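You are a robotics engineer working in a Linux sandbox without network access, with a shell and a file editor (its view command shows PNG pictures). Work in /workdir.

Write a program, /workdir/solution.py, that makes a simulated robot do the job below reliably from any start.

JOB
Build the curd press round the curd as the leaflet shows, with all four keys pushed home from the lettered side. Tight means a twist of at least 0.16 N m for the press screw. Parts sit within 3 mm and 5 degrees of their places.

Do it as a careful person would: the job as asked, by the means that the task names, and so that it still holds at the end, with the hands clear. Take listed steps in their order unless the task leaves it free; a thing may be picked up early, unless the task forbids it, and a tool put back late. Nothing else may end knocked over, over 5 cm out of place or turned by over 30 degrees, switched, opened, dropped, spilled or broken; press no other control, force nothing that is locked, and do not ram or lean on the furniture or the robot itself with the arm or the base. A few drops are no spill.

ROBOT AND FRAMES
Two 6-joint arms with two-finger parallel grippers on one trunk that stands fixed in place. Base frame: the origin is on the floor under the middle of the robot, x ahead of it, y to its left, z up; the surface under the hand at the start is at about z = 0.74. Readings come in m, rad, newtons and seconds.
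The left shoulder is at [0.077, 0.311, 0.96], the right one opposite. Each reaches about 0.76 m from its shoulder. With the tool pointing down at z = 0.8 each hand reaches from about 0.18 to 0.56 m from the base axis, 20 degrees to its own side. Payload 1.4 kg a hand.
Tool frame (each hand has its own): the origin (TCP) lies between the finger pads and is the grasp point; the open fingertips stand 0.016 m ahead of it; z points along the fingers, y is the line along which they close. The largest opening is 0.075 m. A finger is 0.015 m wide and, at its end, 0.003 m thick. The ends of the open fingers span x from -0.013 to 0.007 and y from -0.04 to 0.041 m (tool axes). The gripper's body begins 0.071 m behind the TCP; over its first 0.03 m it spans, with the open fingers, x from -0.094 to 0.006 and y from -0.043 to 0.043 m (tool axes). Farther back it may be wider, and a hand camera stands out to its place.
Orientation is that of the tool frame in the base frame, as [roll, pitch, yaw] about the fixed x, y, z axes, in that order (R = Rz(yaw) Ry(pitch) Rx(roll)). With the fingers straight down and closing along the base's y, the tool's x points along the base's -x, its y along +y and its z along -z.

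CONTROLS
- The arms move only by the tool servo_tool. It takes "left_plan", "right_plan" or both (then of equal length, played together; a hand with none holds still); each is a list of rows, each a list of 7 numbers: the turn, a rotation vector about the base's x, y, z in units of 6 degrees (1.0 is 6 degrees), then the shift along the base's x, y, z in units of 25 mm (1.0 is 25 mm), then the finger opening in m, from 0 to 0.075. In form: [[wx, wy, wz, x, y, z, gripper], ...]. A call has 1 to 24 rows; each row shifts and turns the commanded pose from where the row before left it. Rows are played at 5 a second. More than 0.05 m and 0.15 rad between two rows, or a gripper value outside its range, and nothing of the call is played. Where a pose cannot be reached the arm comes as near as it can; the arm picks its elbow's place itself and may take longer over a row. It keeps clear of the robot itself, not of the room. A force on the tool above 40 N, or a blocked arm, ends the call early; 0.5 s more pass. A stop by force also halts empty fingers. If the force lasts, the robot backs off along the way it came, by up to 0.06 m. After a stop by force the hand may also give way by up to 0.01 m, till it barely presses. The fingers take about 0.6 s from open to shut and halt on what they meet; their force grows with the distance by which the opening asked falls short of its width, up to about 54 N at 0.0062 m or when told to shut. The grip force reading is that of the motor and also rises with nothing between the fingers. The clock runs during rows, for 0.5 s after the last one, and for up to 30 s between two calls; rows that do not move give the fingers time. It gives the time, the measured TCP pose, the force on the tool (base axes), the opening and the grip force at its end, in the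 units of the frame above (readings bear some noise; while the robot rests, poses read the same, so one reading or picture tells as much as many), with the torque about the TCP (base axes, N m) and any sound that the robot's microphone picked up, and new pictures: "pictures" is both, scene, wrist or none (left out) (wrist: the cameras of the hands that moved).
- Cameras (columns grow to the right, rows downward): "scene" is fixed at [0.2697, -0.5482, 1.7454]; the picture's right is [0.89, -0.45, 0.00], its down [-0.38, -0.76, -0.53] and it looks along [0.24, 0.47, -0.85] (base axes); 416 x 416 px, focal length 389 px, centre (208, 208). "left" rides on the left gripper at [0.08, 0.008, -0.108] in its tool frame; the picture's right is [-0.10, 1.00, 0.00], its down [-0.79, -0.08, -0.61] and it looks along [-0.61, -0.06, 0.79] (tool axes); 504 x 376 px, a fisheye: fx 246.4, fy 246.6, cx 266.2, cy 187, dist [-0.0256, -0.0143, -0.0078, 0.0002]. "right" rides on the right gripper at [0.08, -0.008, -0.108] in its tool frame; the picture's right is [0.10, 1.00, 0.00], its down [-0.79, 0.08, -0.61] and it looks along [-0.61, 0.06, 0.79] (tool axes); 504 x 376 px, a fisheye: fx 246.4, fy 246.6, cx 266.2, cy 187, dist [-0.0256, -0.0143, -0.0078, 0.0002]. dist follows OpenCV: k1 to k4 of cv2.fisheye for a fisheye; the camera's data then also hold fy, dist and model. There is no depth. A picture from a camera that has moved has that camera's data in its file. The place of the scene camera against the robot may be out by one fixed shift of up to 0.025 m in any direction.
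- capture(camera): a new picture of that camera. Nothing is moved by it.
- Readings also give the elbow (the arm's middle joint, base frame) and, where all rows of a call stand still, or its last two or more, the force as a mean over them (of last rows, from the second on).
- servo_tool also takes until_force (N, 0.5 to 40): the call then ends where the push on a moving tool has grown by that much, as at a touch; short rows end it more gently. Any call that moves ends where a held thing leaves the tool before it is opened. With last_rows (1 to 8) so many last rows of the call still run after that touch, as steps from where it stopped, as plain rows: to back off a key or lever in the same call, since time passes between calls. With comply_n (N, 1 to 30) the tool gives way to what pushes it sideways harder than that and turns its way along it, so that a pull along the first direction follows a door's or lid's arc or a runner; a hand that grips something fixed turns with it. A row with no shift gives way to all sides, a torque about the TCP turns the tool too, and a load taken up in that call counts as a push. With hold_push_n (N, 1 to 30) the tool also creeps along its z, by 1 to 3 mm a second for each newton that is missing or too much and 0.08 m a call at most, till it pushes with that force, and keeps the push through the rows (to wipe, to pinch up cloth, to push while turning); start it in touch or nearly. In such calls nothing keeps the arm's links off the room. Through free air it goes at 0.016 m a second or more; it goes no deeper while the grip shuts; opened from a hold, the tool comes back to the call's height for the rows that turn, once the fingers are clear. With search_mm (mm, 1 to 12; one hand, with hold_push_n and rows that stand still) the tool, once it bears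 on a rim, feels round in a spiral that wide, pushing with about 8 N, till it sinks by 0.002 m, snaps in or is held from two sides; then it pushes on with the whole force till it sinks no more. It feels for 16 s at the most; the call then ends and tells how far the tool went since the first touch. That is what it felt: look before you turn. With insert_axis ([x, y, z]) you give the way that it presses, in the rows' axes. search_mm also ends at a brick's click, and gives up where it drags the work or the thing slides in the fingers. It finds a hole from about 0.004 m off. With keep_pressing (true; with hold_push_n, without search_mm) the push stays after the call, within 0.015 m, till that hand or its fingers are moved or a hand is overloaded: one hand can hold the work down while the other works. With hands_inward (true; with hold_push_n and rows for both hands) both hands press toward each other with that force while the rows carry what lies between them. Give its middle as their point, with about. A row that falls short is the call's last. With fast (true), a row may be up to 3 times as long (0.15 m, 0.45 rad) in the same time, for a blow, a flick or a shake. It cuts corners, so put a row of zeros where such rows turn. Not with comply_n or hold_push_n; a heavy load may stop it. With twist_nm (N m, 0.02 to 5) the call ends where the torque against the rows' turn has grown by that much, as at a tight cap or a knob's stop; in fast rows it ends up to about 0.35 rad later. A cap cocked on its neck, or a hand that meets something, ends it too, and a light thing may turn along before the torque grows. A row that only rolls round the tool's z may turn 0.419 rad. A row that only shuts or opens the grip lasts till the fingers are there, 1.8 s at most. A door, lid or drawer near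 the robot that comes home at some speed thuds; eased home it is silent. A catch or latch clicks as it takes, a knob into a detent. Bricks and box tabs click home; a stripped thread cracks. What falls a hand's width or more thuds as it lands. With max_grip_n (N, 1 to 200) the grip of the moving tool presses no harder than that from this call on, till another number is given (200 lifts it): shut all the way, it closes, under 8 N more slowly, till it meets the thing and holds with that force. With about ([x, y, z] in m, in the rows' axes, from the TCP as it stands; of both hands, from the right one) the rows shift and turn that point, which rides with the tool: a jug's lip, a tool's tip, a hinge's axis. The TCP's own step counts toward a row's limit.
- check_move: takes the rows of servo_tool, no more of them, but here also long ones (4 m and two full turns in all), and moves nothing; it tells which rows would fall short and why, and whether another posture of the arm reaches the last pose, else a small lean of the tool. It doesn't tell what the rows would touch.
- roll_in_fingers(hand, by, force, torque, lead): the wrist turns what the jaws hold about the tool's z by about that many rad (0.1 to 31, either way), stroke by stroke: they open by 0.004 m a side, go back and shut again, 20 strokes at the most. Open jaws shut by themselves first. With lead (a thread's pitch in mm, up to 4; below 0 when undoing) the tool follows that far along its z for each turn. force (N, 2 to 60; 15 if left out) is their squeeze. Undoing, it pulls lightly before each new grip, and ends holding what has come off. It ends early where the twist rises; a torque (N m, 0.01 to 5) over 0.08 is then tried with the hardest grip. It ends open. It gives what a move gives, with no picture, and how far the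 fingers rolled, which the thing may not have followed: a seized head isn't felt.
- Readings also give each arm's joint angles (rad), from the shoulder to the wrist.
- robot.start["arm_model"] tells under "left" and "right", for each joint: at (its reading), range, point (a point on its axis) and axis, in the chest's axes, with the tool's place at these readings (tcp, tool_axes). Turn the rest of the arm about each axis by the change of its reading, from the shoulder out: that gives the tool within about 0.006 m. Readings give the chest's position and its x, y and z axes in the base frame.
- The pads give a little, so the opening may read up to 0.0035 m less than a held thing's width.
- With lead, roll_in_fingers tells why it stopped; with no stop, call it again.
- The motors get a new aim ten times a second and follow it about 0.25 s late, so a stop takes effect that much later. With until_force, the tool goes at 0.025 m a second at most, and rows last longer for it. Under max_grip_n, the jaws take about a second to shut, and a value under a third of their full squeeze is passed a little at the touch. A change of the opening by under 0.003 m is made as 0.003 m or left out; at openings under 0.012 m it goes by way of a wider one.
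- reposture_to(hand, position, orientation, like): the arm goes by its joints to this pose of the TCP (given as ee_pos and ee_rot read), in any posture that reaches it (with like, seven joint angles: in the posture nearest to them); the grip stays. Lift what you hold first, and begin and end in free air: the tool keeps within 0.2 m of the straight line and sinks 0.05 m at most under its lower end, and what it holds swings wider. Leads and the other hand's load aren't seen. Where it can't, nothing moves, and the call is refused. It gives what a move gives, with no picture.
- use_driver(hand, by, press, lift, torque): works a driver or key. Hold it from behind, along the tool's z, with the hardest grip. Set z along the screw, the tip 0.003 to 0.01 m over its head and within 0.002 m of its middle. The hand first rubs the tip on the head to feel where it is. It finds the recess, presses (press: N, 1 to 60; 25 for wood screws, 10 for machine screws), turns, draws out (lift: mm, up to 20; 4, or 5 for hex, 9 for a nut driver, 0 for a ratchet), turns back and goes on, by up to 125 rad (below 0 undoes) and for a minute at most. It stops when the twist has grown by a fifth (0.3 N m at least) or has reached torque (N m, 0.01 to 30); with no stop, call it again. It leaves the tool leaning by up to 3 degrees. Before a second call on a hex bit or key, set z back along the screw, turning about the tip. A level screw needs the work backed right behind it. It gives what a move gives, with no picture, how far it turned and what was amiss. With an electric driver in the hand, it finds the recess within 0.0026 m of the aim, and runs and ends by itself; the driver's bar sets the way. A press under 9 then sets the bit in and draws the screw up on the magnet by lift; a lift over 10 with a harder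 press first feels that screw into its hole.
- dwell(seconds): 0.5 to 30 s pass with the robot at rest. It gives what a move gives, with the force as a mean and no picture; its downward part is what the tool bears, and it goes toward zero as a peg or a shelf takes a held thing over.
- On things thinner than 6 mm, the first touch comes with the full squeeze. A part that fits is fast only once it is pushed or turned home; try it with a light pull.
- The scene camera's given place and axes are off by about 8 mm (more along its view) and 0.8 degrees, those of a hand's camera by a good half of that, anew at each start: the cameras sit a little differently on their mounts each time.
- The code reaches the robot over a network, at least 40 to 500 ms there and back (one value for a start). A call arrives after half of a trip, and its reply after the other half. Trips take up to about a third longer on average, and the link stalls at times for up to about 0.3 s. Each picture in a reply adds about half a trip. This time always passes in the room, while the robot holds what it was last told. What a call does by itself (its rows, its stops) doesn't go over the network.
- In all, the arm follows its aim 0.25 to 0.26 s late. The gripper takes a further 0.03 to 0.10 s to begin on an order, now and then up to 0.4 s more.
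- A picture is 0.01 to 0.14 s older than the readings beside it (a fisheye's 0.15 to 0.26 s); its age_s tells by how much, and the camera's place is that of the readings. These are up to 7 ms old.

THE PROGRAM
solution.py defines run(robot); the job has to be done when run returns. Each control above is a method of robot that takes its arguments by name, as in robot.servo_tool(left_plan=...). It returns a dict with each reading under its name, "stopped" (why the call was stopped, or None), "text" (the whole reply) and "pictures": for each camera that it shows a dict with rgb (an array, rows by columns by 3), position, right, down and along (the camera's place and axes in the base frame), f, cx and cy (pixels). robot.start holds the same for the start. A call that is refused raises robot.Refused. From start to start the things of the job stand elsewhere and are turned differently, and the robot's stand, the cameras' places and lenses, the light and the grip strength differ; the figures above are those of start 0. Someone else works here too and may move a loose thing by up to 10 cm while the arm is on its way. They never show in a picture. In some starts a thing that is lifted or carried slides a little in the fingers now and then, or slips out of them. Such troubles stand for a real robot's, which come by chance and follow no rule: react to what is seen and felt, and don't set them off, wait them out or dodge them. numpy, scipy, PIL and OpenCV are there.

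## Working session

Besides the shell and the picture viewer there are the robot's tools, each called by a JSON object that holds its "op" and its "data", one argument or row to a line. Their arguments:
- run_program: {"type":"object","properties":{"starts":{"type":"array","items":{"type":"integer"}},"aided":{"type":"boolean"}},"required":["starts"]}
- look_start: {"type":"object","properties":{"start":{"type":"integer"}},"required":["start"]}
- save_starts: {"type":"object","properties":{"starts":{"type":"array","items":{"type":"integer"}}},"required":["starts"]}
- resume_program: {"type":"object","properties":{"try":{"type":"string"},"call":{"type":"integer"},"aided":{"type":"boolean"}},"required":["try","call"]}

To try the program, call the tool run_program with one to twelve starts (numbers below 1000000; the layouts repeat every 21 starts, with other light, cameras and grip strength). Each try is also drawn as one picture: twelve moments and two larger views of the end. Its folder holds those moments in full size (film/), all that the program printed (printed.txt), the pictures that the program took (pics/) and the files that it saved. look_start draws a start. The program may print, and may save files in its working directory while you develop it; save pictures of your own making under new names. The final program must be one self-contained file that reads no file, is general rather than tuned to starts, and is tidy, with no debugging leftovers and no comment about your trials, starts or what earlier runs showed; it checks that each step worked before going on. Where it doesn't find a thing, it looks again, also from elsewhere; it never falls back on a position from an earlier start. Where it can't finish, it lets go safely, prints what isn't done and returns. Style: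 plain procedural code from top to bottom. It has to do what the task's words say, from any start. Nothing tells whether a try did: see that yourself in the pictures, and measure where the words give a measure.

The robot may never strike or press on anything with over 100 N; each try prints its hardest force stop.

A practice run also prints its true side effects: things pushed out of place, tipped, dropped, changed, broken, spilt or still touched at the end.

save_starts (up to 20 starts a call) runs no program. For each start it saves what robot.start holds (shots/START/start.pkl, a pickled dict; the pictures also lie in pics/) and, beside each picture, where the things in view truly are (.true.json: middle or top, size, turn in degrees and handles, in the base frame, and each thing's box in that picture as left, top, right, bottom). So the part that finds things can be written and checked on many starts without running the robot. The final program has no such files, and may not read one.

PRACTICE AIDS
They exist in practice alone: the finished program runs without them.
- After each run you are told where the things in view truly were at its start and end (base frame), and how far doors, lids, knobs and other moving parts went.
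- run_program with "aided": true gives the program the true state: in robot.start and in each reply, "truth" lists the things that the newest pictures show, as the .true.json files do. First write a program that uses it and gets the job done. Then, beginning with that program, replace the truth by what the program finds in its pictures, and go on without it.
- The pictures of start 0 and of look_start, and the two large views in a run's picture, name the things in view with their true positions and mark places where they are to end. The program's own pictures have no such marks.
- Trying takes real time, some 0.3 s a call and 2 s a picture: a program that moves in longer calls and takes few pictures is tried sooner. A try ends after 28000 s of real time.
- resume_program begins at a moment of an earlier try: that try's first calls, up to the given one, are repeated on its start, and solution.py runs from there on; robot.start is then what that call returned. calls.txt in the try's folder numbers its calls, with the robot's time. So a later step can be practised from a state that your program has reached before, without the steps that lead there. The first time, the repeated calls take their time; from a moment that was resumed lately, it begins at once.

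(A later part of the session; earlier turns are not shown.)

```bash
cd /workdir && cat src/k_skills.py src/l_screw.py src/m_job.py
```

```text
# ---------------------------------------------------------------- taking and putting

TRIES = 10
ENTRIES = 5
GRIP_FORCES = {"curd": 3.5}
SQUASHES = {"curd": 10 * MM}


def way_out(arm, T, width, thing):
    marks = rate_visit(arm, T[None], np.array([width]), obstacles(thing), np.zeros(1))[:, 0]
    return ways_out(T)[marks.argmax()]


def take(arm, thing, grasp):
    """Close the hand on a thing, looking at it twice on the way."""
    tool, width = grasp.tool[0], grasp.width[0]
    planned = pose_of(thing) @ tool
    way = way_out(arm, planned, width, thing)
    make_way(arm, reachable(arm, planned)[None])
    travel(arm, shifted(planned, 45 * MM * way), opening_for(width))
    if thing.seat is None:
        loosen(thing, spread([0.3, 0.3, 1], [1, 1, 0.3]))
    for back, move in ((18 * MM, glide), (0, land)):
        if not look(arm, thing) and thing.parent not in (job.base, *job.built):
            glide(arm, shifted(planned, 45 * MM * way))
            lose(thing, f"the {thing.name} is not where it was")
        if norm(gap(planned, pose_of(thing) @ tool) * [0.05, 0.05, 0.05, 1, 1, 1]) > 12 * MM:
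            raise Trouble(f"the {thing.name} lies otherwise than was thought")
        move(arm, shifted(pose_of(thing) @ tool, back * way))
    set_fingers(arm, 0, max_grip_n=GRIP_FORCES.get(thing.name, 200))
    if not -SQUASHES.get(thing.name, 4.5 * MM) < arm.width - width < 2.5 * MM:
        set_fingers(arm, opening_for(width))
        glide(arm, shifted(planned, 45 * MM * way))
        lose(thing, f"the fingers missed the {thing.name}")
    error = gap(np.eye(4), inv(pose_of(arm)) @ pose_of(thing) @ tool)
    attach(thing, arm, nudged(np.eye(4), error * [0, 1, 0, 1, 0, 1]) @ inv(grasp.gripped[0]), np.zeros((6, 6)))
    loosen(thing, slide_of(thing, [0.7, 2, 0.7], [1.5, 0.4, 1.5]))
    if thing.name == "follower":
        loosen(thing, spread([0, 0, 3], 0, thing.local))
    arm.held, arm.grip_width = thing, width


def lift(arm):
    """Draw the held thing out of its seat or up from where it lies."""
    thing = arm.held
    seat, thing.seat = thing.seat, None
    out = -seat_way(seat) * max(seat.depth - misfit(thing, seat)[0] + 10 * MM, 25 * MM) if seat else 25 * MM * Z
    glide(arm, shifted(pose_of(arm), out))
    inspect(arm, thing, None)


def inspect(arm, thing, seat):
    """Look at a part, and with both cameras if it has to fit a seat on another; whether it showed.

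    The squeezed curd has no true outline, so it is not looked for while it is held.
    """
    if arm.held is thing:
        loosen(thing, slide_of(thing, [0.03, 0.4, 0.03], [0.3, 0.02, 0.3]))
    sought = [] if arm.held is thing and thing.name in SQUASHES else [thing]
    if seat is None or seat.on is None:
        return bool(sought and look(arm, thing))
    seen = look(arm, job.base, *job.built, *sought) + look(other_arm(arm), job.base, *job.built, *sought)
    if job.base not in seen:
        lose(job.base, "the base is not where it was")
    return thing in seen


def station_watcher(arm, seat):
    """Bring the other hand's camera to where it sees the held part go in, from a different side."""
    thing, watcher = arm.held, other_arm(arm)
    inward = (thing.form.points - seat.foot) @ (seat.local[:3, :3].T @ seat.way)
    showing = min(0, misfit(thing, seat)[0] - seat.depth)
    rim = thing.form.points[(inward < showing + 1 * MM) & (inward > showing - (20 if seat.way[2] else 50) * MM)]
    points = carry(pose_of(thing), rim[::max(1, len(rim) // 24)])
    own = unit(pose_of(arm.camera)[:3, 3] - points.mean(0))
    home = seat_pose(seat) @ inv(thing.local)
    postures = [arm.q, posture(arm, home), posture(arm, shifted(home, 45 * MM * way_out(arm, home, arm.width, thing)))]
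    screens = [part for q in postures if np.isfinite(q).all() for part in arm_solids(arm, q, opening_for(arm.width))]
    _, T = best_view(watcher, points, lambda ways: 1.5 * (ways @ own) ** 2 + np.abs(ways[:, 2] - 0.55), screens)
    if T is not None and route(watcher, posture(watcher, T), WIDE) is not None:
        travel(watcher, T, WIDE, insist=False)


def bear(arm, point, *stages):
    """Move the held part through stages, each a pose for it, a force that it exerts at a point and a number of rows."""
    point = carry(arm.held.local, point)
    postures, efforts = [arm.q], [arm.command - arm.slack * JOINT_STICKING - arm.q]
    for T, force, rows in stages:
        q = reachable(arm, T @ inv(arm.held.local))
        postures.extend(np.linspace(postures[-1], q, rows + 1)[1:])
        efforts.extend(np.linspace(efforts[-1], give(arm, q, force * np.ones(3), point) + burden(arm, q), rows + 1)[1:])
    drive(arm, np.array(postures), np.array(efforts))


def line_up(arm, seat):
    """Hold the part just before the mouth of its seat."""
    thing = arm.held
    for _ in range(3):
        glide(arm, entry_pose(seat, -5 * MM, 1, 1) @ inv(thing.local))
        if seat.on is None:
            return
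        inspect(arm, thing, seat)
        if norm(carry(pose_of(thing), seat.toe) - carry(entry_pose(seat, -5 * MM, 1, 1), seat.toe)) < 3.5 * MM:
            return


def enter(arm, seat):
    """Set the part's toe into the mouth of its seat, shove it into the corner and right it there; whether it stayed in."""
    thing, way, aside = arm.held, seat_way(seat), np.abs(np.sign(seat.aside))
    bear(arm, seat.toe, (entry_pose(seat, min(seat.depth, 4 * MM), 1, 1), 0, 5))
    for shove in seat.shoves:
        slanted, aside = aside, aside * (shove == 0)
        force, deep = pose_of(seat.on)[:3, :3] @ shove, sunk(thing, seat, seat.toe)
        bear(arm, seat.toe, (entry_pose(seat, deep, aside, slanted), 2 * way + force, 7),
             (entry_pose(seat, min(seat.depth, deep + 4 * MM), aside, slanted), way + 0.45 * force, 4))
        deep = sunk(thing, seat, seat.toe)
        if deep < (2.5 if aside.any() else 0.8) * MM:
            return False
        if not aside.any():
            bear(arm, seat.foot, (entry_pose(seat, deep), 2.5 * way + 0.8 * force, 7), (entry_pose(seat, min(seat.depth, deep + 4 * MM)), 1.5 * way, 5))
    return True


def push(arm, seat):
    """Push the held part along its seat till it is home, wriggling it where it sticks; how deep it has got."""
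    thing, way, stalls = arm.held, seat_way(seat), 0
    deep = sunk(thing, seat, seat.foot)
    while deep < seat.depth - 2 * MM and stalls < (3 if deep > 3 * MM else 2):
        ahead = entry_pose(seat, min(seat.depth, deep + (12 if deep > 8 * MM else 7) * MM))
        turns = [pose_of(seat.on)[:3, :3] @ np.roll(seat.way, k) * s * 1.5 * DEG for k in range(3) for s in BOTH if stalls]
        wriggles = [(pivot(carry(ahead, seat.foot), vector) @ ahead, 1.5 * stalls * way, 3) for vector in turns]
        bear(arm, seat.foot, *wriggles, (ahead, 1.5 * stalls * way, 4))
        deep, before = sunk(thing, seat, seat.foot), deep
        stalls = stalls + 1 if deep < before + 3 * MM else 0
    return deep


def rest_in(arm, seat, deep):
    """Press the held part lightly down, and let the seat take its weight."""
    weight, down = WEIGHTS[arm.held.name] * -Z, seat.way[2] * Z
    bear(arm, seat.foot, (entry_pose(seat, min(seat.depth, deep + 2 * MM)), weight + 1.5 * down, 4),
         (entry_pose(seat, min(seat.depth, deep + 1 * MM)), weight + 0.7 * down, 2))


def is_in(thing, seat):
    """Whether a part is so far in its seat that it stays there when it is let go."""
    short, beside, angle = misfit(thing, seat)
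    return short < max(3.5 * MM, seat.depth - 16 * MM) and beside < 3.5 * MM and angle < 6 * DEG


def fits(thing, seat):
    _, beside, angle = misfit(thing, seat)
    if seat.on is None:
        return beside < 15 * MM and angle < 7 * DEG
    return seat.depth - sunk(thing, seat, seat.sole).min() < 2.2 * MM and beside < 2.2 * MM and angle < 3.5 * DEG


def leave(arm, seat):
    """Count the held part as lying in its seat."""
    thing, arm.held = arm.held, None
    attach(thing, seat.on, inv(pose_of(seat.on)) @ pose_of(thing), spread(1.2, 1 + np.abs(seat.way)))
    if seat.on is None:
        lay(thing, thing.local, 1.5, 1.5)
    return thing


def release(arm, seat):
    """Open the hand and draw it back."""
    way = way_out(arm, pose_of(arm), arm.grip_width, arm.held)
    leave(arm, seat).seat = seat
    set_fingers(arm, opening_for(arm.grip_width))
    glide(arm, shifted(pose_of(arm), 45 * MM * way))


def insert(arm, seat):
    """Work the held part into a seat; after a miss it is drawn back and aimed a little differently."""
    thing = arm.held
    for attempt in range(ENTRIES):
        across = np.roll(seat.way, 1) * np.cos(2.4 * attempt) + np.roll(seat.way, 2) * np.sin(2.4 * attempt)
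        aimed = moved_seat(seat, across * max(0, attempt - 1) * 0.7 * MM)
        inside_already = attempt == 0 and engaged(thing, seat)
        if not inside_already:
            line_up(arm, aimed)
        if inside_already or enter(arm, aimed):
            rest_in(arm, aimed, push(arm, aimed))
            if seat.on is None:
                return
            shake(thing, seat)
            inspect(arm, thing, seat)
            if is_in(thing, seat):
                return
        out = max(0, sunk(thing, seat, seat.sole).max()) + 5 * MM
        bear(arm, seat.foot, (shifted(pose_of(thing), -out * seat_way(seat)), 0, 4 + int(out / (5 * MM))))
        shake(thing, seat)
    lose(job.base, f"the {thing.name} did not go in")


def shake(thing, seat):
    """Allow for what pushing may have moved: the press, the part that has the seat, and a part in the fingers."""
    loosen(job.base, spread([0, 0, 0.1], [0.3, 0.3, 0]) if seat.way[2] else spread([0, 0, 0.5], [1, 1, 0]))
    if seat.on is not job.base:
        loosen(seat.on, spread(0.4, 0.4))
    if thing.parent in job.arms:
        loosen(thing, slide_of(thing, [0.3, 1.5, 0.3], [0.7, 0.1, 0.7]))


def put(arm, seat):
    """Bring the held part into a seat, let go of it and see that it sits there."""
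    thing = arm.held
    if not engaged(thing, seat):
        make_way(arm, reachable(arm, seat_pose(seat) @ inv(thing.local))[None])
        travel(arm, entry_pose(seat, -15 * MM, 1, 1) @ inv(thing.local))
    if seat.on is not None:
        station_watcher(arm, seat)
    inspect(arm, thing, seat)
    insert(arm, seat)
    release(arm, seat)
    if not inspect(arm, thing, seat) and seat.on is None:
        lose(thing, f"the {thing.name} is not where it was put")
    if not (is_in if seat.rest or thing.form is SCREW else fits)(thing, seat):
        thing.seat = moved_seat(seat, np.zeros(3))
        raise Trouble(f"the {thing.name} has not stayed in its place")


def poke(key):
    """Push a key that is part of the way in right home with shut fingertips, harder each time that it is seen to be short."""
    seat = moved_seat(key.seat, key.seat.way * key.seat.rest)
    arm, T = plan_poke(key, seat)
    hold = inv(T) @ seat_pose(seat)
    make_way(arm, reachable(arm, T)[None])
    travel(arm, shifted(T, -seat_way(seat) * (misfit(key, seat)[0] + 15 * MM)), 0)
    inspect(arm, key, seat)
    for force in (3, 4.5, 6):
        attach(key, arm, hold, np.zeros((6, 6)))
        arm.held, arm.grip_width = key, 0
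        try:
            bear(arm, seat.foot, (entry_pose(seat, min(seat.depth, push(arm, seat))), force * seat_way(seat), 6))
        finally:
            leave(arm, seat)
        felt = misfit(key, seat)[0]
        key.local = shifted(seat.local, -seat.way * max(0, felt))
        glide(arm, entry_pose(seat, seat.depth - felt - 15 * MM) @ inv(hold))
        shake(key, seat)
        if not inspect(arm, key, seat) and felt < -9 * MM:
            lose(key, f"the {key.name} is not in its hole")
        if misfit(key, seat)[0] < 1.2 * MM:
            break
    if not fits(key, seat):
        raise Trouble(f"the {key.name} has not gone home")


def advance(thing, seats):
    """Take a part one move on toward one of its seats; whether it is home."""
    for part in (job.base, thing):
        if part.lost:
            seek(part)
    if thing.seat in seats and thing.seat.rest and thing.parent not in job.arms:
        poke(thing)
        return True
    plan = plan_move(thing, seats)
    if plan.arm.held is None:
        take(plan.arm, thing, plan.grasp)
        if not engaged(thing, plan.seat):
            lift(plan.arm)
            plan = plan_move(thing, seats)
    put(plan.arm, plan.seat)
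    return plan.seat in seats and not plan.seat.rest


def persist(failure, step, *arguments):
    """Repeat a step till it tells that it is done."""
    for _ in range(TRIES):
        try:
            if step(*arguments):
                return
        except Trouble as trouble:
            print(f"Trying again: {trouble}")
    raise Trouble(failure)


def install(thing, seats):
    """Get a part into one of its seats, whatever it takes: searching, taking it anew, trying again."""
    persist(f"the {thing.name} could not be put in its place", advance, thing, seats)
    if thing is not job.base:
        job.built.append(thing)


# ---------------------------------------------------------------- turning the screw

HANDLE = 58 * MM * Z
FORK = 16 * MM
PLAY = 15 * DEG


def fork_pose(screw, R):
    return frame(carry(pose_of(screw), HANDLE), R) @ frame(-PAD_POINT * Z)


def plan_strokes(screw, drop):
    """The arm, and its tool's orientation at the start of a stroke, that leave most room to roll half a turn round the handle."""
    options, solids = [], obstacles(screw)
    for arm, lean, swing in itertools.product(job.arms, range(10, 36, 5), (-20, 0, 20)):
        outward = pose_of(screw)[:3, 3] - pose_of(arm.parent)[:3, 3]
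        R = aim(np.arctan2(outward[1], outward[0]) / DEG + swing, lean) @ rz(np.arange(-140, 141, 10) * DEG)
        q = posture(arm, np.array([shifted(fork_pose(screw, R), height * Z) for height in (10 * MM, -drop)]))
        free = leeway(q).min(0)
        marks = np.full(len(R), -np.inf)
        marks[free > 0.02] = np.minimum(free[free > 0.02] / 0.15, 1) + np.minimum(arm_room(arm, q[1, free > 0.02], WIDE, solids) / (5 * MM), 1)
        options += [(marks[k:k + 21].min() - lean / 30, arm, R[k]) for k in range(len(R) - 20)]
    mark, arm, R = max(options, key=lambda option: option[0])
    if not np.isfinite(mark):
        raise Trouble("no hand can turn the screw")
    return arm, R


def handle_roll(screw, R):
    """The roll from R, within half a turn, at which the fingers lie along the screw's handle."""
    along = R.T @ pose_of(screw)[:3, 0]
    return wrap(np.arctan2(along[1], along[0]) - 80 * DEG, np.pi) + 80 * DEG


def twist_on(arm):
    """The torque about the downward axis that the tool exerts, from how far the joints lag."""
    torques = (arm.command - arm.slack * JOINT_STICKING - arm.q) * JOINT_STIFFNESS
    J = joint_jacobian(arm.side, arm.q)
    basis = J.T @ np.eye(6)[:, 2:] / (JOINT_STIFFNESS * (JOINT_STICKING + 0.002))[:, None]
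    return -np.linalg.lstsq(basis, torques / (JOINT_STIFFNESS * (JOINT_STICKING + 0.002)), rcond=None)[0][0]


def roll(arm, screw, R, start, end, opening):
    """Set the fingers and roll the tool about the handle."""
    arm.opening = opening
    angles = np.r_[[start] * 2 * (abs(opening - arm.width) > 5 * MM), np.linspace(start, end, int(abs(end - start) / 0.145) + 2)]
    postures = np.vstack([arm.q, reachable(arm, fork_pose(screw, R @ rz(angles)))])
    drive(arm, postures, 0 * postures)


def tighten(screw, beam):
    def height():
        return (inv(pose_of(job.base)) @ pose_of(screw))[2, 3] - 90 * MM

    arm, R = plan_strokes(screw, height() + 4 * MM)
    watcher = other_arm(arm)
    start = handle_roll(screw, R)
    T = fork_pose(screw, R @ rz(start))
    travel(arm, shifted(T, 35 * MM * Z), 40 * MM)
    screens = [part for q in posture(arm, fork_pose(screw, R @ rz(np.arange(0, 3.6, 0.5)))) for part in arm_solids(arm, q, WIDE)]
    _, view = best_view(watcher, carry(pose_of(screw), SCREW.points[::20]), lambda ways: 2 * np.abs(ways[:, 2] - 0.3), screens)
    if view is not None:
        travel(watcher, view, WIDE, insist=False)
    inspect(arm, screw, screw.seat)
    start = handle_roll(screw, R)
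    land(arm, fork_pose(screw, R @ rz(start)))
    for _ in range(30):
        at = start
        for _ in range(12):
            end = min(at + (np.pi + 2 * PLAY if height() > 3 * MM else 25 * DEG), np.pi + PLAY)
            roll(arm, screw, R, at, end, FORK)
            at, twist = end, twist_on(arm)
            print("twist", round(end / DEG), round(twist, 3), arm.torque, round(arm.width / MM, 1))
            if twist > 0.25 or end > np.pi:
                break
        turned = max(at - PLAY - start, 0)
        screw.local = screw.local @ frame(-turned / (2 * np.pi) * 4 * MM * Z, rz(-turned))
        loosen(screw, spread([0.3, 0.3, 8], [0.2, 0.2, 1]))
        roll(arm, screw, R, at, at - PLAY, FORK)
        if twist > 0.25:
            break
        roll(arm, screw, R, at - PLAY, 0, WIDE)
        inspect(arm, screw, screw.seat)
        start = handle_roll(screw, R)
        print("height", round(height() / MM, 1), "handle", round(start / DEG))
        if height() < -4 * MM:
            break
        if abs(start) > 8 * DEG:
            roll(arm, screw, R, 0, start, WIDE)
    set_fingers(arm, 40 * MM)
    glide(arm, shifted(pose_of(arm), 30 * MM * Z))


# ---------------------------------------------------------------- the job

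HALF_TURNS, QUARTER_TURNS, EIGHTH_TURNS = (rz(np.arange(n) * 2 * np.pi / n) for n in (2, 4, 8))
KEY_TURNS = [ry(k * np.pi / 2) for k in range(4)]


def begin(robot):
    job.robot, job.covariance, job.nodes, job.things, job.built = robot, np.zeros((0, 0)), [], [], []
    job.arms = [add_arm(name) for name in HANDS]
    job.trays, job.base = [add_thing(name + " tray") for name in HANDS], add_thing("base")
    take_readings(robot.start)
    for arm in job.arms:
        arm.q_seen = arm.q


def survey():
    """Look over the table with both hands and find the base, the trays and the parts."""
    views = {arm: {} for arm in job.arms}
    for first, round_ in zip((True, False, False), ((1, 1), (0, 2), (2, 0))):
        for arm, k in zip(job.arms, round_):
            travel(arm, lookouts(arm)[k], WIDE)
            picture = job.robot.capture(camera=arm.name)["pictures"][arm.name]
            if first:
                find_camera(arm, picture)
            take_view(arm, picture)
            views[arm][k] = keep_view(arm)
    if not find(job.base, [views[arm][0] for arm in job.arms], ((0.33, -0.2), (0.66, 0.2)), count=3):
        seek(job.base)
    for arm, tray, names in zip(job.arms, job.trays, (("curd", "plate", "follower", "pad"), ("beam", "screw"))):
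        middle, over, far = (views[arm][k] for k in range(3))
        get_bearings(over)
        observe(over, job.base)
        if not find_tray(arm, tray, [over, middle, far]):
            raise Trouble(f"the {tray.name} is nowhere to be seen")
        for name in names:
            find(add_thing(name, arm.side), [middle, over, far], side_region(arm, inner=0.03))


def find_lettered_side():
    """Look at a long side of the base, and turn what is known of it so that its -y is the side with the keyholes."""
    base, votes, options = job.base, [], []
    if base.lost:
        seek(base)
    for arm, side in itertools.product(job.arms, BOTH):
        T = pose_of(base)
        holes = carry(T, np.array([[x, 66.5 * side, -18.7] for x in (-100, -90, 90, 100)]) * MM)
        options.append((*best_view(arm, holes, lambda ways: 2.5 - 2.5 * side * ways @ T[:3, 1]), arm))
    for _, T, arm in sorted(options, key=lambda option: option[0]):
        if T is None:
            break
        travel(arm, T, WIDE)
        if not look(arm, base):
            lose(base, "the base is not where it was")
        votes += keyhole_signs(arm.view, base)
        total = sum(vote * weight for vote, weight in votes)
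        if abs(total) > max(2.5, 0.6 * sum(weight for _, weight in votes)):
            base.local = base.local @ frame(R=HALF_TURNS[int(total < 0)])
            return True
    raise Trouble("the keyholes of the base do not show")


def base_seats():
    """Places on the bare table between the trays where both arms reach the press, its lettered side to the right."""
    x, y, yaw = np.array(list(itertools.product(range(400, 461, 10), range(-100, 101, 5), (-25, -20, -15, -10, -5)))).T
    cost = np.abs(x - 420) / 40 + np.abs(y) / 100 + np.abs(yaw + 15) / 20
    poses = frame(np.column_stack([x * MM, y * MM, np.full(len(x), TABLE + 45 * MM)]), rz(yaw * DEG))
    rim = carry(poses, BASE.points[BASE.points[:, 2] < -39 * MM][::3])
    for solids, wanted in (([(tray.form, tray.local) for tray in job.trays], 12 * MM), (obstacles(job.base, *job.trays), 30 * MM)):
        room = clearance(rim + 5 * MM * Z, 0, solids, floor=0)
        cost += np.where(room > 5 * MM, np.maximum(1 - room / wanted, 0), np.inf)
    return [seat_for(job.base, None, poses[k, :3, 3] / MM, poses[k, :3, :3], cost=cost[k]) for k in np.argsort(cost)[:3] if np.isfinite(cost[k])]


def parts(name):
    """The parts of a kind, the nearest first."""
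    return sorted((thing for thing in job.things if thing.name == name), key=lambda thing: np.inf if thing.local is None else pose_of(thing)[0, 3])


def fit_part(thing, on, place, turns, *entry, **more):
    install(thing, [seat_for(thing, on, place, R, *entry, **more) for R in turns])


def build():
    """The steps of the leaflet; of each pair, the far one goes in first."""
    base = job.base
    (plate,), (curd,), (follower,), (pad,), (beam,), (screw,) = map(parts, ("plate", "curd", "follower", "pad", "beam", "screw"))
    side_boards, end_boards, uprights, long_keys, short_keys = map(parts, ("side board", "end board", "upright", "long key", "short key"))
    persist("the lettered side of the base is not known", find_lettered_side)
    install(base, base_seats())
    fit_part(plate, base, (0, 0, -3), HALF_TURNS, -Z, 3, (3, 0, 0), (3.3, 0, 0), [(3.5, 0, 0)])
    fit_part(curd, base, (0, 0, 8), HALF_TURNS)
    for board, side, R in zip(side_boards, BOTH, HALF_TURNS):
        fit_part(board, base, (0, 37.4 * side, -12), [R], -Z, 12, (4, 3 * side, 0), (3.5, 4.5, 0), [(0, 3, 0), (3.5, 0, 0)])
    for board, end in zip(end_boards, (1, -1)):
        fit_part(board, base, (50 * end, 0, 0), HALF_TURNS, -Z, 62, (2.5 * end, -2.5, 0), (10, 5, 0), [(3, 0, 0), (0, 2.5, 0)])
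    fit_part(follower, base, (0, 0, 48), HALF_TURNS, -Z, 14, (3, -3, 0), (3.3, 4.9, 0), [(2.8, 2.8, 0)])
    fit_part(pad, follower, (0, 0, 23), QUARTER_TURNS, -Z, 8, (2.5 * np.sign(follower.local[0, 0]), 0, 0), (9, 0, 0), [(2.8, 0, 0)])
    for upright, end in zip(uprights, (1, -1)):
        fit_part(upright, base, (100 * end, 0, -32), HALF_TURNS, -Z, 32, (3 * end, 3, 0), (7, 7, 0), [(3, 3, 0)])
    for key, end in zip(long_keys, (1, -1)):
        fit_part(key, base, (100 * end, -65, -18.7), KEY_TURNS, Y, 88, rest=42)
    fit_part(beam, base, (0, 0, 100.5), HALF_TURNS, -Z, 46)
    for key, upright in zip(short_keys, uprights):
        flip = HALF_TURNS[int(upright.local[0, 0] < 0)].round()
        fit_part(key, upright, flip @ [0, -20, 159.5], [flip @ R for R in KEY_TURNS], flip @ Y, 31, rest=7)
    fit_part(screw, beam, (0, 0, 16), EIGHTH_TURNS, -Z, 6, (2 * np.sign(beam.local[0, 0]), 0, 0), (8, 0, 0), [(2.5, 0, 0)])
    tighten(screw, beam)


def stand_clear(arm):
    """Put down what the hand still holds, and draw the arm back to its rest."""
    try:
        if arm.held is not None:
            put(arm, plan_move(arm.held, []).seat)
        travel(arm, rest_pose(arm), WIDE, insist=False)
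    except Trouble as trouble:
        print(f"The {arm.name} hand is not clear: {trouble}")


def run(robot):
    begin(robot)
    try:
        survey()
        build()
    except Trouble as trouble:
        print(f"The press is not finished: {trouble}")
    for arm in job.arms:
        stand_clear(arm)
```

```bash
cd /workdir && cat dev/hook.py dev/fake.py dev/truth.py dev/show.py dev/ck.py dev/cfg.json
```

```text
# ================================================================ DEV HOOK
import os, sys, pickle, time, types, glob, traceback, json
np.set_printoptions(precision=2, suppress=True, linewidth=200)
_m = types.ModuleType('solmod'); _m.Node = Node; Node.__module__ = 'solmod'; sys.modules['solmod'] = _m
D = SimpleNamespace(calls=0, t=0.0, log=open('log.txt', 'w', buffering=1), step=0, skip=0, t0=time.time(), start=int(os.getcwd().split('start')[-1]), notes=[])
D.cfg = json.load(open('/workdir/dev/cfg.json'))
os.makedirs('v', exist_ok=True); TRIES = D.cfg.get('tries', 10)
_STATIC = {**{('kind', n): k for n, k in KINDS.items()}, **{('form', n): k.form for n, k in KINDS.items()}}
def say(*a): print_(f'{D.calls:4d} {D.t:6.1f}', *a, file=D.log)
print_ = print
def print(*a):
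    say('PRINT', *a)
    if 'not finished' in str(a[0]): print_(f'[{D.calls}]', *a)
class _P(pickle.Pickler):
    def persistent_id(self, o):
        if o is job.robot or isinstance(o, SimpleNamespace) and hasattr(o, 'slopes'): return ('none', '')
        for k, v in _STATIC.items():
            if o is v: return k
class _U(pickle.Unpickler):
    def persistent_load(self, k): return _STATIC.get(tuple(k))
def checkpoint(tag):
    say('CHECKPOINT', tag)
    with open(f'ck_{D.calls:04d}.pkl', 'wb') as f: _P(f).dump((D.t, D.calls, D.step, vars(job)))
class _R:
    def __init__(s, r): s.r = r; s.start = r.start; s.Refused = r.Refused
    def __getattr__(s, n):
        def f(**k):
            D.calls += 1
            r = getattr(s.r, n)(**k); D.t = r.get('time', D.t); D.last = r
            if r.get('stopped'): say('STOPPED', r['stopped'])
            for line in r.get('text', '').split('\n'):
                if 'sound' in line or 'heard' in line or 'short' in line or 'note' in line: say('TEXT', line)
            if n == 'capture': D.pic = r['pictures'][k['camera']]
            return r
        return f
_begin, _survey, _install, _parts, _lettered, _follow, _track, _look, _bear, _put, _take, _plan, _find, _setf, _run, _fits = (
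    begin, survey, install, parts, find_lettered_side, follow, track, look, bear, put, take, plan_move, find, set_fingers, run, fits)
def begin(robot):
    _begin(_R(robot)); job.memo = {}
    if robot.start['time'] > 0:
        best = None
        for f in sorted(glob.glob(f'/workdir/runs/*_start{D.start}/ck_*.pkl')):
            c = _U(open(f, 'rb')).load()
            if abs(c[0] - robot.start['time']) < 0.06 and np.abs(c[3]['arms'][0].q - job.arms[0].q).max() + np.abs(c[3]['arms'][1].q - job.arms[1].q).max() < 0.004: best = c
        r = job.robot; D.t, D.calls, D.skip, state = best
        vars(job).update(state); job.robot = r; take_readings(robot.start); say('RESUMED')
def survey():
    if not D.skip: _survey()
def parts(name):
    if name not in job.memo: job.memo[name] = _parts(name)
    return job.memo[name]
def find_lettered_side():
    if D.step >= D.skip:
        _lettered(); say('LETTERED yaw', round(yaw_of(job.base.local) / DEG))
def install(thing, seats, stops=()):
    D.step += 1
    if D.step < D.skip: return
    lo, hi = D.cfg.get('steps', {}).get(str(D.start), [1, 99])
    if D.step > hi: raise Trouble('dev stop')
    if 1 < D.step < lo: return
    say('=====', D.step, thing.name); checkpoint('install'); t = D.t
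    try: _install(thing, seats, stops)
    finally: D.notes.append(f'{thing.name[:2]}{D.t - t:.0f}')
def put(arm, seat):
    checkpoint('put'); D.seat = seat; _put(arm, seat)
def plan_move(thing, seats, stops=()):
    P = _plan(thing, seats, stops); T = pose_of(thing) @ P.grasp.tool[0]
    say('plan', thing.name, P.arm.name, round(P.mark, 2), 'direct' if P.seat in seats else 'staging', 'pt', carry(P.grasp.gripped[0], PAD_POINT * Z) / MM,
        'lean', round(np.arccos(-T[2, 2]) / DEG), 'skew', round(norm(gap(P.grasp.tool[0], P.grasp.gripped[0])[:3]) / DEG), 'seat', seat_pose(P.seat)[:3, 3] / MM)
    return P
def follow(arm, path, pace=1.0):
    try: _follow(arm, path, pace)
    finally:
        e = gap(tool_at(arm, path[-1]), tool_at(arm, arm.q))
        say('move', arm.name[0], 'at', pose_of(arm)[:3, 3].round(3) * 1000, 'len', round(norm(gap(*tool_at(arm, path[[0, -1]]))[3:]) / MM), 'err', (e[3:] / MM).round(1), 'w', round(arm.width / MM, 1))
def set_fingers(arm, opening, **o):
    q = arm.q; _setf(arm, opening, **o); say('fingers', arm.name[0], round(opening / MM, 1), '->', round(arm.width / MM, 1), 'F', D.last[arm.name + '_gripper_force'], 'moved', (gap(tool_at(arm, q), pose_of(arm))[3:] / MM).round(1))
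def rel(thing, seat):
    e = gap(seat_pose(seat) @ frame(seat.foot), pose_of(thing) @ frame(seat.foot)); R = pose_of(seat.on)[:3, :3].T
    return f'foot {(R @ e[3:] / MM).round(1)} rot {(R @ e[:3] / DEG).round(1)}'
def bear(arm, point, *stages):
    _bear(arm, point, *stages); seat = D.seat
    toe = pose_of(seat.on)[:3, :3].T @ (carry(pose_of(arm.held), seat.toe) - carry(seat_pose(seat), seat.toe)) / MM
    say('bear', len(stages), rel(arm.held, seat), f'toe {toe.round(1)}' * bool(point is seat.toe), 'F', (pose_of(seat.on)[:3, :3].T @ stages[-1][1]).round(1))
def fits(thing, seat):
    r = _fits(thing, seat); say('fits', r, rel(thing, seat)); return r
def track(view, thing):
    T = inv(pose_of(view.camera)) @ pose_of(thing); f = sighting(view, thing); r = _track(view, thing)
    view.pose = pose_of(view.camera); e = gap(view.pose @ T @ frame(middle_of(thing.form)), pose_of(thing) @ frame(middle_of(thing.form)))
    D.seen.append(f'{thing.name[:6]}{"" if r else "!"} {f.score:.2f}/{f.length:.0f}/{f.strain:.0f} d{norm(e[3:]) / MM:.1f},{norm(e[:3]) / DEG:.1f}')
    return r
def draw(view, name):
    view.pose = pose_of(view.camera); im = cv2.resize(view.rgb, None, fx=2, fy=2, interpolation=cv2.INTER_CUBIC)
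    for t in known_things():
        p, _, _ = outline(view, t.form, pose_of(t), in_the_way(t, view))
        for u, v in ((pixels(view, carry(inv(view.pose) @ pose_of(t), p)) + .5) * 2).astype(int):
            im[v, u] = (255, 0, 255) if t.parent in job.arms else (0, 255, 255)
    cv2.imwrite(f'v/{D.calls:04d}{name}.jpg', im[:620, :, ::-1], [cv2.IMWRITE_JPEG_QUALITY, 92, cv2.IMWRITE_JPEG_SAMPLING_FACTOR, cv2.IMWRITE_JPEG_SAMPLING_FACTOR_444])
def look(arm, *things):
    D.seen = []
    with open(f'v/{D.calls + 1:04d}.pkl', 'wb') as f: _P(f).dump((D.t, D.calls, D.step, {**vars(job), 'covariance': job.covariance.astype(np.float64)}) if D.cfg.get('states') else None)
    r = _look(arm, *things); say('look', arm.name[0], ' | '.join(D.seen)); draw(arm.view, arm.name[0])
    if arm.held is not None: say('   in hand', (arm.held.local[:3, 3] / MM).round(1), (turn_of(arm.held.local[:3, :3] @ D.__dict__.get('R0', np.eye(3)).T) / DEG).round(1))
    return r
def take(arm, thing, grasp):
    D.R0 = inv(grasp.gripped[0])[:3, :3]; _take(arm, thing, grasp)
def find(thing, views, region, rests=None, count=6):
    r = _find(thing, views, region, rests, count); say('find', thing.name, r, round(thing.mark, 2), r and (carry(pose_of(thing), middle_of(thing.form)) / MM).round()); return r
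def run(robot):
    try: _run(robot)
    except Exception:
        say(traceback.format_exc()); print_(traceback.format_exc()[-600:])
    print_(' '.join(D.notes), f'calls {D.calls} t {D.t:.0f} real {time.time() - D.t0:.0f}')
_tighten = tighten
def tighten(screw, beam):
    D.step += 1; say('=====', D.step, 'tighten'); checkpoint('tighten'); _tighten(screw, beam)
# kinematic stand-in for the robot: checks planning and control flow, no pictures
exec(open('/workdir/dev/study.py').read().split('H2=')[0])
class Fake:
    def __init__(s,start):
        s.start=start;s.T={h:read_pose(start,h) for h in HANDS};s.w={h:.075 for h in HANDS};s.t=0;s.calls=0;s.pics=0
    def servo_tool(s,left_plan=None,right_plan=None,**o):
        for h,p in zip(HANDS,(left_plan,right_plan)):
            for r in p or []:
                six=np.array(r[:6])*ROW_UNITS;assert norm(six[:3])<.15 and norm(six[3:])<.05
                s.T[h]=nudged(s.T[h],six);s.w[h]=r[6] if r[6]>0 else s.width;s.t+=.2
        s.t+=.8;s.calls+=1;r={'stopped':None}
        for h in HANDS:
            r[h+'_ee_pos']=s.T[h][:3,3];r[h+'_ee_rot']=Rotation.from_matrix(s.T[h][:3,:3]).as_euler('xyz');r[h+'_gripper_width']=s.w[h]
            r[h+'_contact_force']=r[h+'_ft_torque']=[0,0,0];r[h+'_joint angles']=None
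        return r
JOINT_STICKING=JOINT_STICKING*1e-3;JOINT_STIFFNESS=JOINT_STIFFNESS*1e4
LOG=[]
def look(arm,*things):
    job.robot.pics+=1;return [t for t in things if t.local is not None]
def keyhole_signs(v,b): return [(1,5)]
_take=take
def take(arm,thing,grasp):
    job.robot.width=grasp.width[0];_take(arm,thing,grasp)
_plan=plan_move
def plan_move(thing,seats,stops=()):
    t0=time.time();P=_plan(thing,seats,stops)
    if thing.parent not in job.arms: LOG.append(f"{thing.name[:2]}{P.arm.name[0].upper()}{abs(P.mark):.1f}"+('' if P.seat in seats else '>'))
    return P
_bv=best_view
def best_view(arm,points,slant,screens=()):
    c,T=_bv(arm,points,slant,screens)
    if len(screens): LOG.append(f'w{c:.1f}')
    return c,T
_install=install
def install(thing,seats,stops=()):
    only=os.environ.get('ONLY')
    if only and thing.name not in only.split(','):
        attach(thing,seats[0].on,seats[0].local,np.zeros((6,6)));thing.seat=seats[0];return
    try: _install(thing,seats,stops)
    except Trouble:
        LOG.append('FAIL');attach(thing,seats[0].on,seats[0].local,np.zeros((6,6)));thing.seat=seats[0]
        for a in job.arms: a.held=None
def print(*a,**k):
    if str(a[0]).startswith('Trying'):
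        m='['+a[0][14:]+']'
        if m not in LOG[-3:]: LOG.append(m)
    else: __builtins__.print(*a,**k)
def setup(s,flip=False):
    by=world(s);R=Fake(survey(s)[0]);job.robot=R;job.base=by['base'][0];job.trays.sort(key=lambda t:t.name)
    if flip: job.base.local=job.base.local@frame(R=rz(np.pi))
    for a in job.arms: a.q_seen,a.command,a.opening,a.slack=a.q,a.q,WIDE,np.zeros(6)
    if 'pad' not in by: t=add_thing('pad',1);t.local=frame([.4,.25,.75])
    if 'screw' not in by: t=add_thing('screw',-1);t.local=frame([.39,-.35,.7615],rz(1.0)@ON_SIDE)
    return R
if __name__=='__main__':
    for s in map(int,sys.argv[1:]):
        t0=time.time();LOG.clear();R=setup(s%100,s>=100)
        build()
        print(s,' '.join(LOG),f'| {R.t:.0f}s {R.calls}c {R.pics}p cpu{time.time()-t0:.0f}',flush=True)
exec(open('/workdir/dev/t.py').read())
FORMS={'press base':BASE,'drain plate':PLATE,'curd block':CURD,'grooved board':SIDE_BOARD,'end board':END_BOARD,'press follower':FOLLOWER,'thrust pad':PAD,'press upright':UPRIGHT,'long key':LONG_KEY,'short key':SHORT_KEY,'press beam':BEAM,'press screw':SCREW}
def survey(s): return pk(f'/workdir/runs/{"008" if s<10 else "009"}_start{s}/survey.pkl')
def truth_list(S):
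    out={}
    for r in S:
        for t in r.get('truth') or []: out[(t['name'],tuple(np.round(t['centre'],2)))]=t
    return list(out.values())
def truth_poses(S):
    L=truth_list(S);out=[]
    ky=[t['yaw'] for t in L if t['name']=='long key'][0]+90
    for t in L:
        n=t['name'];F=FORMS[n];a=t['yaw']*DEG;R=rz(a);mid=(F.low+F.high)/2
        if n=='press base': mid=np.array([0,0,-.0225])
        if n=='end board': R=rz(a+np.pi/2)
        if n in('long key','short key'): R=rz(a)
        if n=='press upright': R=rz(ky*DEG)@rx(np.pi/2)@rz(np.pi/2)
        if n=='thrust pad' and t['tilt']>45: R=rz(a)@rx(np.pi/2)
        if n=='press screw' and t['tilt']>45: continue
        out.append((n,frame(np.array(t['centre'])-R@mid,R),t['tilt']))
    d={n:T for n,T,_ in out}
    g=min([T for n,T,_ in out if n=='grooved board'],key=lambda T:T[0,3]);k=max([T for n,T,_ in out if n=='long key'],key=lambda T:T[1,3])
    Rl=g[:3,:3]@rz(np.pi/2);Rr=rz(ky*DEG);kc=carry(k,[0,.033,0])
    out.append(('left',frame(np.r_[(g[:3,3]-Rl@[.056,.064,0])[:2],.75],Rl),0));out.append(('right',frame(np.r_[(kc-Rr@[-.072,.114,0])[:2],.75],Rr),0))
    return out
FORMS.update(TRAYS)
def fresh(first):
    job.covariance=np.zeros((0,0));job.nodes=[];job.things=[];job.arms=[add_arm(h) for h in HANDS];take_readings(first)
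    for a in job.arms: a.q_seen=a.q
import cv2,numpy as np,glob,sys,os
if os.path.exists("/workdir/tmp/a.png"): os.remove("/workdir/tmp/a.png")
# show.py run cols crop(x0,y0,x1,y1|-) calls...
run,cols,crop=sys.argv[1],int(sys.argv[2]),sys.argv[3]
ims=[]
for c in sys.argv[4:]:
    r=run
    if ':' in c: r,c=c.split(':')
    f=glob.glob(f'/workdir/runs/{r}/v/{int(c):04d}?.jpg')[0];im=cv2.imread(f)
    if crop!='-':
        x0,y0,x1,y1=map(int,crop.split(','));im=im[y0:y1,x0:x1]
    im=((im/255.)**float(os.environ.get("G",1))*255).astype(np.uint8);z=float(os.environ.get("S",1));im=cv2.resize(im,None,fx=z,fy=z,interpolation=cv2.INTER_CUBIC);cv2.putText(im,f[-9:-4],(5,20),0,.7,(0,0,255),2);ims.append(im)
while len(ims)%cols: ims.append(ims[0]*0)
S=np.vstack([np.hstack(ims[i:i+cols]) for i in range(0,len(ims),cols)])
if S.shape[1]>1500: S=cv2.resize(S,None,fx=1500/S.shape[1],fy=1500/S.shape[1],interpolation=cv2.INTER_AREA)
cv2.imwrite('/workdir/tmp/a.png',S)
exec(open('/workdir/dev/t.py').read())
import types
_m = types.ModuleType('solmod'); _m.Node = Node; sys.modules['solmod'] = _m
_STATIC = {**{('kind', n): k for n, k in KINDS.items()}, **{('form', n): k.form for n, k in KINDS.items()}}
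class _U(pickle.Unpickler):
    def persistent_load(self, k): return _STATIC.get(tuple(k))
def load_state(f):
    c=_U(open(f,'rb')).load();vars(job).clear();vars(job).update(c[3]);job.covariance=job.covariance.astype(float);return c
{"tries":4,"steps":{"0":[2,9],"1":[2,9],"2":[2,9],"3":[2,9],"4":[10,18],"5":[10,18],"6":[10,18],"7":[10,18]}}
```

View /workdir/start0/pics/000_scene.png

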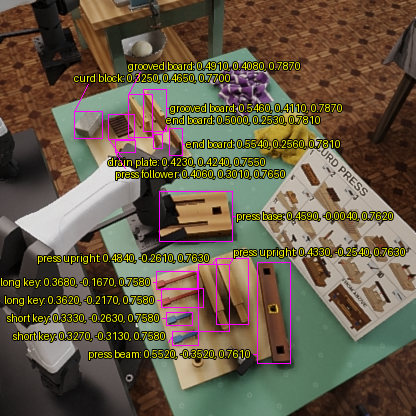

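```bash
cd /workdir && cat dev/t.py dev/study.py | head -120; ls runs; cat shots/0/*scene*.true.json 2>/dev/null | head -50; ls shots/0 shots/0/pics
```

```text
import os;os.environ["OPENBLAS_NUM_THREADS"]="1"
import glob,pickle,json,sys,os,time
from PIL import Image
for _f in sorted(glob.glob('/workdir/src/*.py')): exec(compile(open(_f).read(),_f,'exec'))
np.set_printoptions(precision=3,suppress=True,linewidth=200)
def pk(f): return pickle.load(open(f,'rb'))
def overlay(view,items,s=2,crop=None,others=True):
    im=cv2.resize(view.rgb,None,fx=s,fy=s,interpolation=cv2.INTER_CUBIC)
    cols=[(0,255,255),(255,0,255),(255,255,0),(0,255,0),(255,0,0),(80,80,255)]
    for k,(form,T) in enumerate(items):
        p,t,w=outline(view,form,T,[it for j,it in enumerate(items) if j!=k] if others else ())
        for u,v in (pixels(view,carry(inv(view.pose)@T,p))+.5)*s:
            if 0<=int(v)<im.shape[0] and 0<=int(u)<im.shape[1]:
                im[int(v):int(v)+(2 if s>3 else 1),int(u):int(u)+(2 if s>3 else 1)]=cols[k%6]
    if crop is not None: im=im[max(0,int(crop[1]*s)):int(crop[3]*s),max(0,int(crop[0]*s)):int(crop[2]*s)]
    return im
def around(view,form,T,pad=12):
    c=np.array(list(itertools.product(*zip(form.low,form.high))))
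    uv=pixels(view,carry(inv(view.pose)@T,np.vstack([c,form.points])));return [*(uv.min(0)-pad),*(uv.max(0)+pad)]
def grid(ims,cols,out='/workdir/tmp/a.png',cell=None):
    if cell: ims=[cv2.resize(i,None,fx=min(cell[0]/i.shape[1],cell[1]/i.shape[0])*.999,fy=min(cell[0]/i.shape[1],cell[1]/i.shape[0])*.999,interpolation=cv2.INTER_AREA) for i in ims]
    w=max(i.shape[1] for i in ims);h=max(i.shape[0] for i in ims)
    S_=np.zeros((h*((len(ims)+cols-1)//cols),w*cols,3),np.uint8)
    for k,i in enumerate(ims): S_[k//cols*h:k//cols*h+i.shape[0],k%cols*w:k%cols*w+i.shape[1]]=i
    Image.fromarray(S_).save(out)
def face(view,T,o,a,b,w,h,s=.2):
    U,V=np.meshgrid(np.arange(int(w/s))+.5,np.arange(int(h/s))+.5)
    P=(np.array(o)+U[...,None]*s*np.array(a)+V[...,None]*s*np.array(b))*MM
    return cv2.remap(view.rgb,pixels(view,carry(inv(view.pose)@T,P)).astype(np.float32),None,cv2.INTER_CUBIC)
def read_pose(r,h): return frame(r[h+'_ee_pos'],Rotation.from_euler('xyz',r[h+'_ee_rot']).as_matrix())
def measure(make,par,sig,obs,blurs=(1.5,1.2,1,.8,.7,.7),K=None):
    """obs: list of [view,T,others]; refines par (dict) and poses"""
    names=list(sig);par={k:x+.0137*(i+1) for i,(k,x) in enumerate(par.items())};p0=dict(par);K=firmness(3,10) if K is None else K
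    for blur in blurs:
        F=make(**par);D=[]
        for n in names:
            G=make(**{**par,n:par[n]+.004})
            if G.points.shape!=F.points.shape: G=make(**{**par,n:par[n]-.004});D.append(-(G.points-F.points)/.004)
            else: D.append((G.points-F.points)/.004)
        from scipy.spatial import cKDTree
        tree=cKDTree(F.points)
        H=np.diag([sig[n]**-2. for n in names]);g=-H@np.array([par[n]-p0[n] for n in names]);back=[]
        for o in obs:
            v,T,oth=o
            P,Tn,W=outline(v,F,T,oth);dd,I=tree.query(P);uv,nn,l=drawn(v,T,P,Tn)
            off,m=edge_peaks(v,uv,nn,int(np.ceil(2.5*blur)));sh=m*np.exp(-off**2/2/blur**2);sh/=sh.sum(1,keepdims=True)+.15
            w=W*np.minimum(l,4)/8/.25
            J=jacobian(v,T,P,nn);A=np.column_stack([(J[:,3:]*(d[I]@T[:3,:3].T)).sum(1) for d in D])
            ws=w*sh.sum(1);wr=w*(sh*off).sum(1)
            Hjj=K+J.T@(J*ws[:,None]);Hja=J.T@(A*ws[:,None]);gj=J.T@wr
            S1=np.linalg.solve(Hjj,Hja);s2=np.linalg.solve(Hjj,gj)
            H=H+A.T@(A*ws[:,None])-Hja.T@S1;g=g+A.T@wr-Hja.T@s2;back.append((S1,s2))
        d=np.linalg.solve(H,g)
        for n,x in zip(names,d): par[n]+=x
        for o,(S1,s2) in zip(obs,back): o[1]=nudged(o[1],s2-S1@d)
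    sd=np.sqrt(np.diag(np.linalg.inv(H)))
    print({n:(round(float(par[n]),2),round(float(x),2)) for n,x in zip(names,sd)})
    return par
if os.path.exists('/workdir/tmp/a.png'): os.remove('/workdir/tmp/a.png')
exec(open('/workdir/dev/det.py').read().split('def detect_all')[0])
def world(s):
    S=survey(s);fresh(S[0]);job.trays=[];by={}
    for n,T,tilt in truth_poses(S):
        t=add_thing(NAME[n]);t.local=T;t.tilt=tilt;by.setdefault(t.name,[]).append(t)
        if 'tray' in t.name: job.trays.append(t)
    for t in job.things:
        if t.name in('curd','plate','follower','beam') and t.tilt>2: t.local=settled(t,t.local)[0]
        if 'key' in t.name: t.local=frame(carry(t.local,middle_of(t.form)),job.trays[1].local[:3,:3]@rz(-np.pi/2))@frame(-middle_of(t.form))
    return by
H2=[rz(0),rz(np.pi)];H4=[rz(k*np.pi/2) for k in range(4)];K4=[ry(k*np.pi/2) for k in range(4)]
def steps(by):
    o=lambda n:sorted(by[n],key=lambda t:t.local[0,3]) if n in by else []
    L=[(by['plate'][0],[((0,0,-3),R) for R in H2],-Z,3),(by['curd'][0],[((0,0,8),R) for R in H2],-Z,5)]
    L+=[(o('side board')[0],[((0,-37.4,-12),H2[0])],-Z,12),(o('side board')[1],[((0,37.4,-12),H2[1])],-Z,12)]
    L+=[(t,[((50*s,0,0),R) for R in H2],-Z,62) for t,s in zip(o('end board'),(1,-1))]
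    L+=[(by['follower'][0],[((0,0,48),R) for R in H2],-Z,14)]
    L+=[(t,[((0,0,71),rz(a)) for a in np.arange(0,6.28,np.pi/2)],-Z,8) for t in o('pad')]
    L+=[(t,[((100*s,0,-32),R) for R in H2],-Z,32) for t,s in zip(o('upright'),(1,-1))]
    for t,s in zip(o('long key'),(1,-1)):
        L+=[(t,[((100*s,-65-30,-18.7),R) for R in K4],Y,58),(t,[((100*s,-65,-18.7),R) for R in K4],Y,15)]
    L+=[(by['beam'][0],[((0,0,100.5),R) for R in H2],-Z,46)]
    L+=[(t,[((100*s,-20,127.5),R) for R in K4],Y,31) for t,s in zip(o('short key'),(1,-1))]
    return L
def trial(s,x,y,yaw,only=None,verbose=False):
    by=world(s);base=by['base'][0];out=[]
    for dy in sorted(np.arange(-.1,.1,.005),key=abs):
        B=frame([x,y+dy,.785],rz(yaw*DEG))
        if clearance(carry(B,BASE.points[::5])[None]+.005*Z,0,[(t.form,t.local) for t in job.things if t is not base],.03)[0]>.0049 and clearance(carry(B,BASE.points[::5])[None]+.02*Z,0,[(t.form,shifted(t.local,.015*Z)) for t in job.things if t is not base],.03)[0]>.015: break
    base.local=B;out.append(f'y{B[1,3]:.3f}')
    for t,places,way,depth in steps(by):
        seats=[seat_on(base,p,R,way,depth) for p,R in places]
        msg=t.name[:2]
        for _ in range(3*(only is None or t.name in only)):
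            try: P=plan_move(t,seats)
            except Trouble: msg+='X';break
            msg+=f'{P.arm.name[0].upper()}{abs(P.mark):.1f}'
            if verbose:
                T0=t.local@P.grasp.tool[0];T1=seat_pose(P.seat)@P.grasp.gripped[0]
                print(t.name,round(P.mark,2),'pt',np.round(carry(P.grasp.gripped[0],PAD_POINT*Z)/MM),'lean',round(np.arccos(-T0[2,2])/DEG),round(np.arccos(-T1[2,2])/DEG),'camlow',T0[2,0]<0,T1[2,0]<0,T1[:3,3],posture(P.arm,T1).round(2))
            t.local=seat_pose(P.seat)
            if P.seat.final: break
        else: msg+='!'
        if only is None or t.name in only: out.append(msg)
        if msg[-1] in 'X!': t.local=seat_pose(seats[0])
        t.seat=seats[0]
    return out
def why(arm,T,opening,but=()):
    q=posture(arm,T)
    if leeway(q)<0: return f'IK{leeway(q):.2f} {q.round(1)}'
    _,points,U=chain(arm.side,true_joints(arm,q));balls=gripper_balls(opening)
    links=[points[2]+s*(points[3]-points[2]) for s in (0,.25,.5,.75,1)]
    C=carry(pose_of(arm.parent),np.vstack([carry(U,balls[:,:3]),links]));r=np.r_[balls[:,3],[.055]*5]
    names=['table']+[t.name for t in job.things if t.local is not None and t not in but]+['cleat','cleat','trunk','far']
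    R=np.array([clearance(C[:,None],r[:,None],[])]+[clearance(C[:,None],r[:,None],[o]) for o in obstacles(*but)])
    k,i=np.unravel_index(R.argmin(),R.shape)
    return f'lw{leeway(q):.2f} {R.min()/MM:.1f} {names[k]} {(balls[i]/MM).round() if i<len(balls) else "link"}'
002_start1
003_start0
004_start0
005_start0
006_start1
006_start10
006_start13
006_start3
006_start5
006_start6
007_start0
007_start1
007_start2
007_start3
008_start0
008_start1
008_start2
008_start3
008_start4
008_start5
008_start6
008_start7
008_start8
008_start9
009_start10
009_start11
009_start12
009_start13
009_start14
009_start15
009_start16
009_start17
009_start18
009_start19
010_start0
010_start1
010_start2
010_start4
011_start0
011_start4
012_start0
012_start1
012_start2
013_start0
013_start1
013_start2
014_start0
014_start1
014_start2
014_start3
014_start4
014_start5
014_start6
014_start7
015_start0
015_start3
015_start7
015_start8
shots/0:
pics
start.pkl

shots/0/pics:
000_left.json
000_left.png
000_left.true.json
000_right.json
000_right.png
000_right.true.json
000_scene.json
000_scene.png
000_scene.true.json
```

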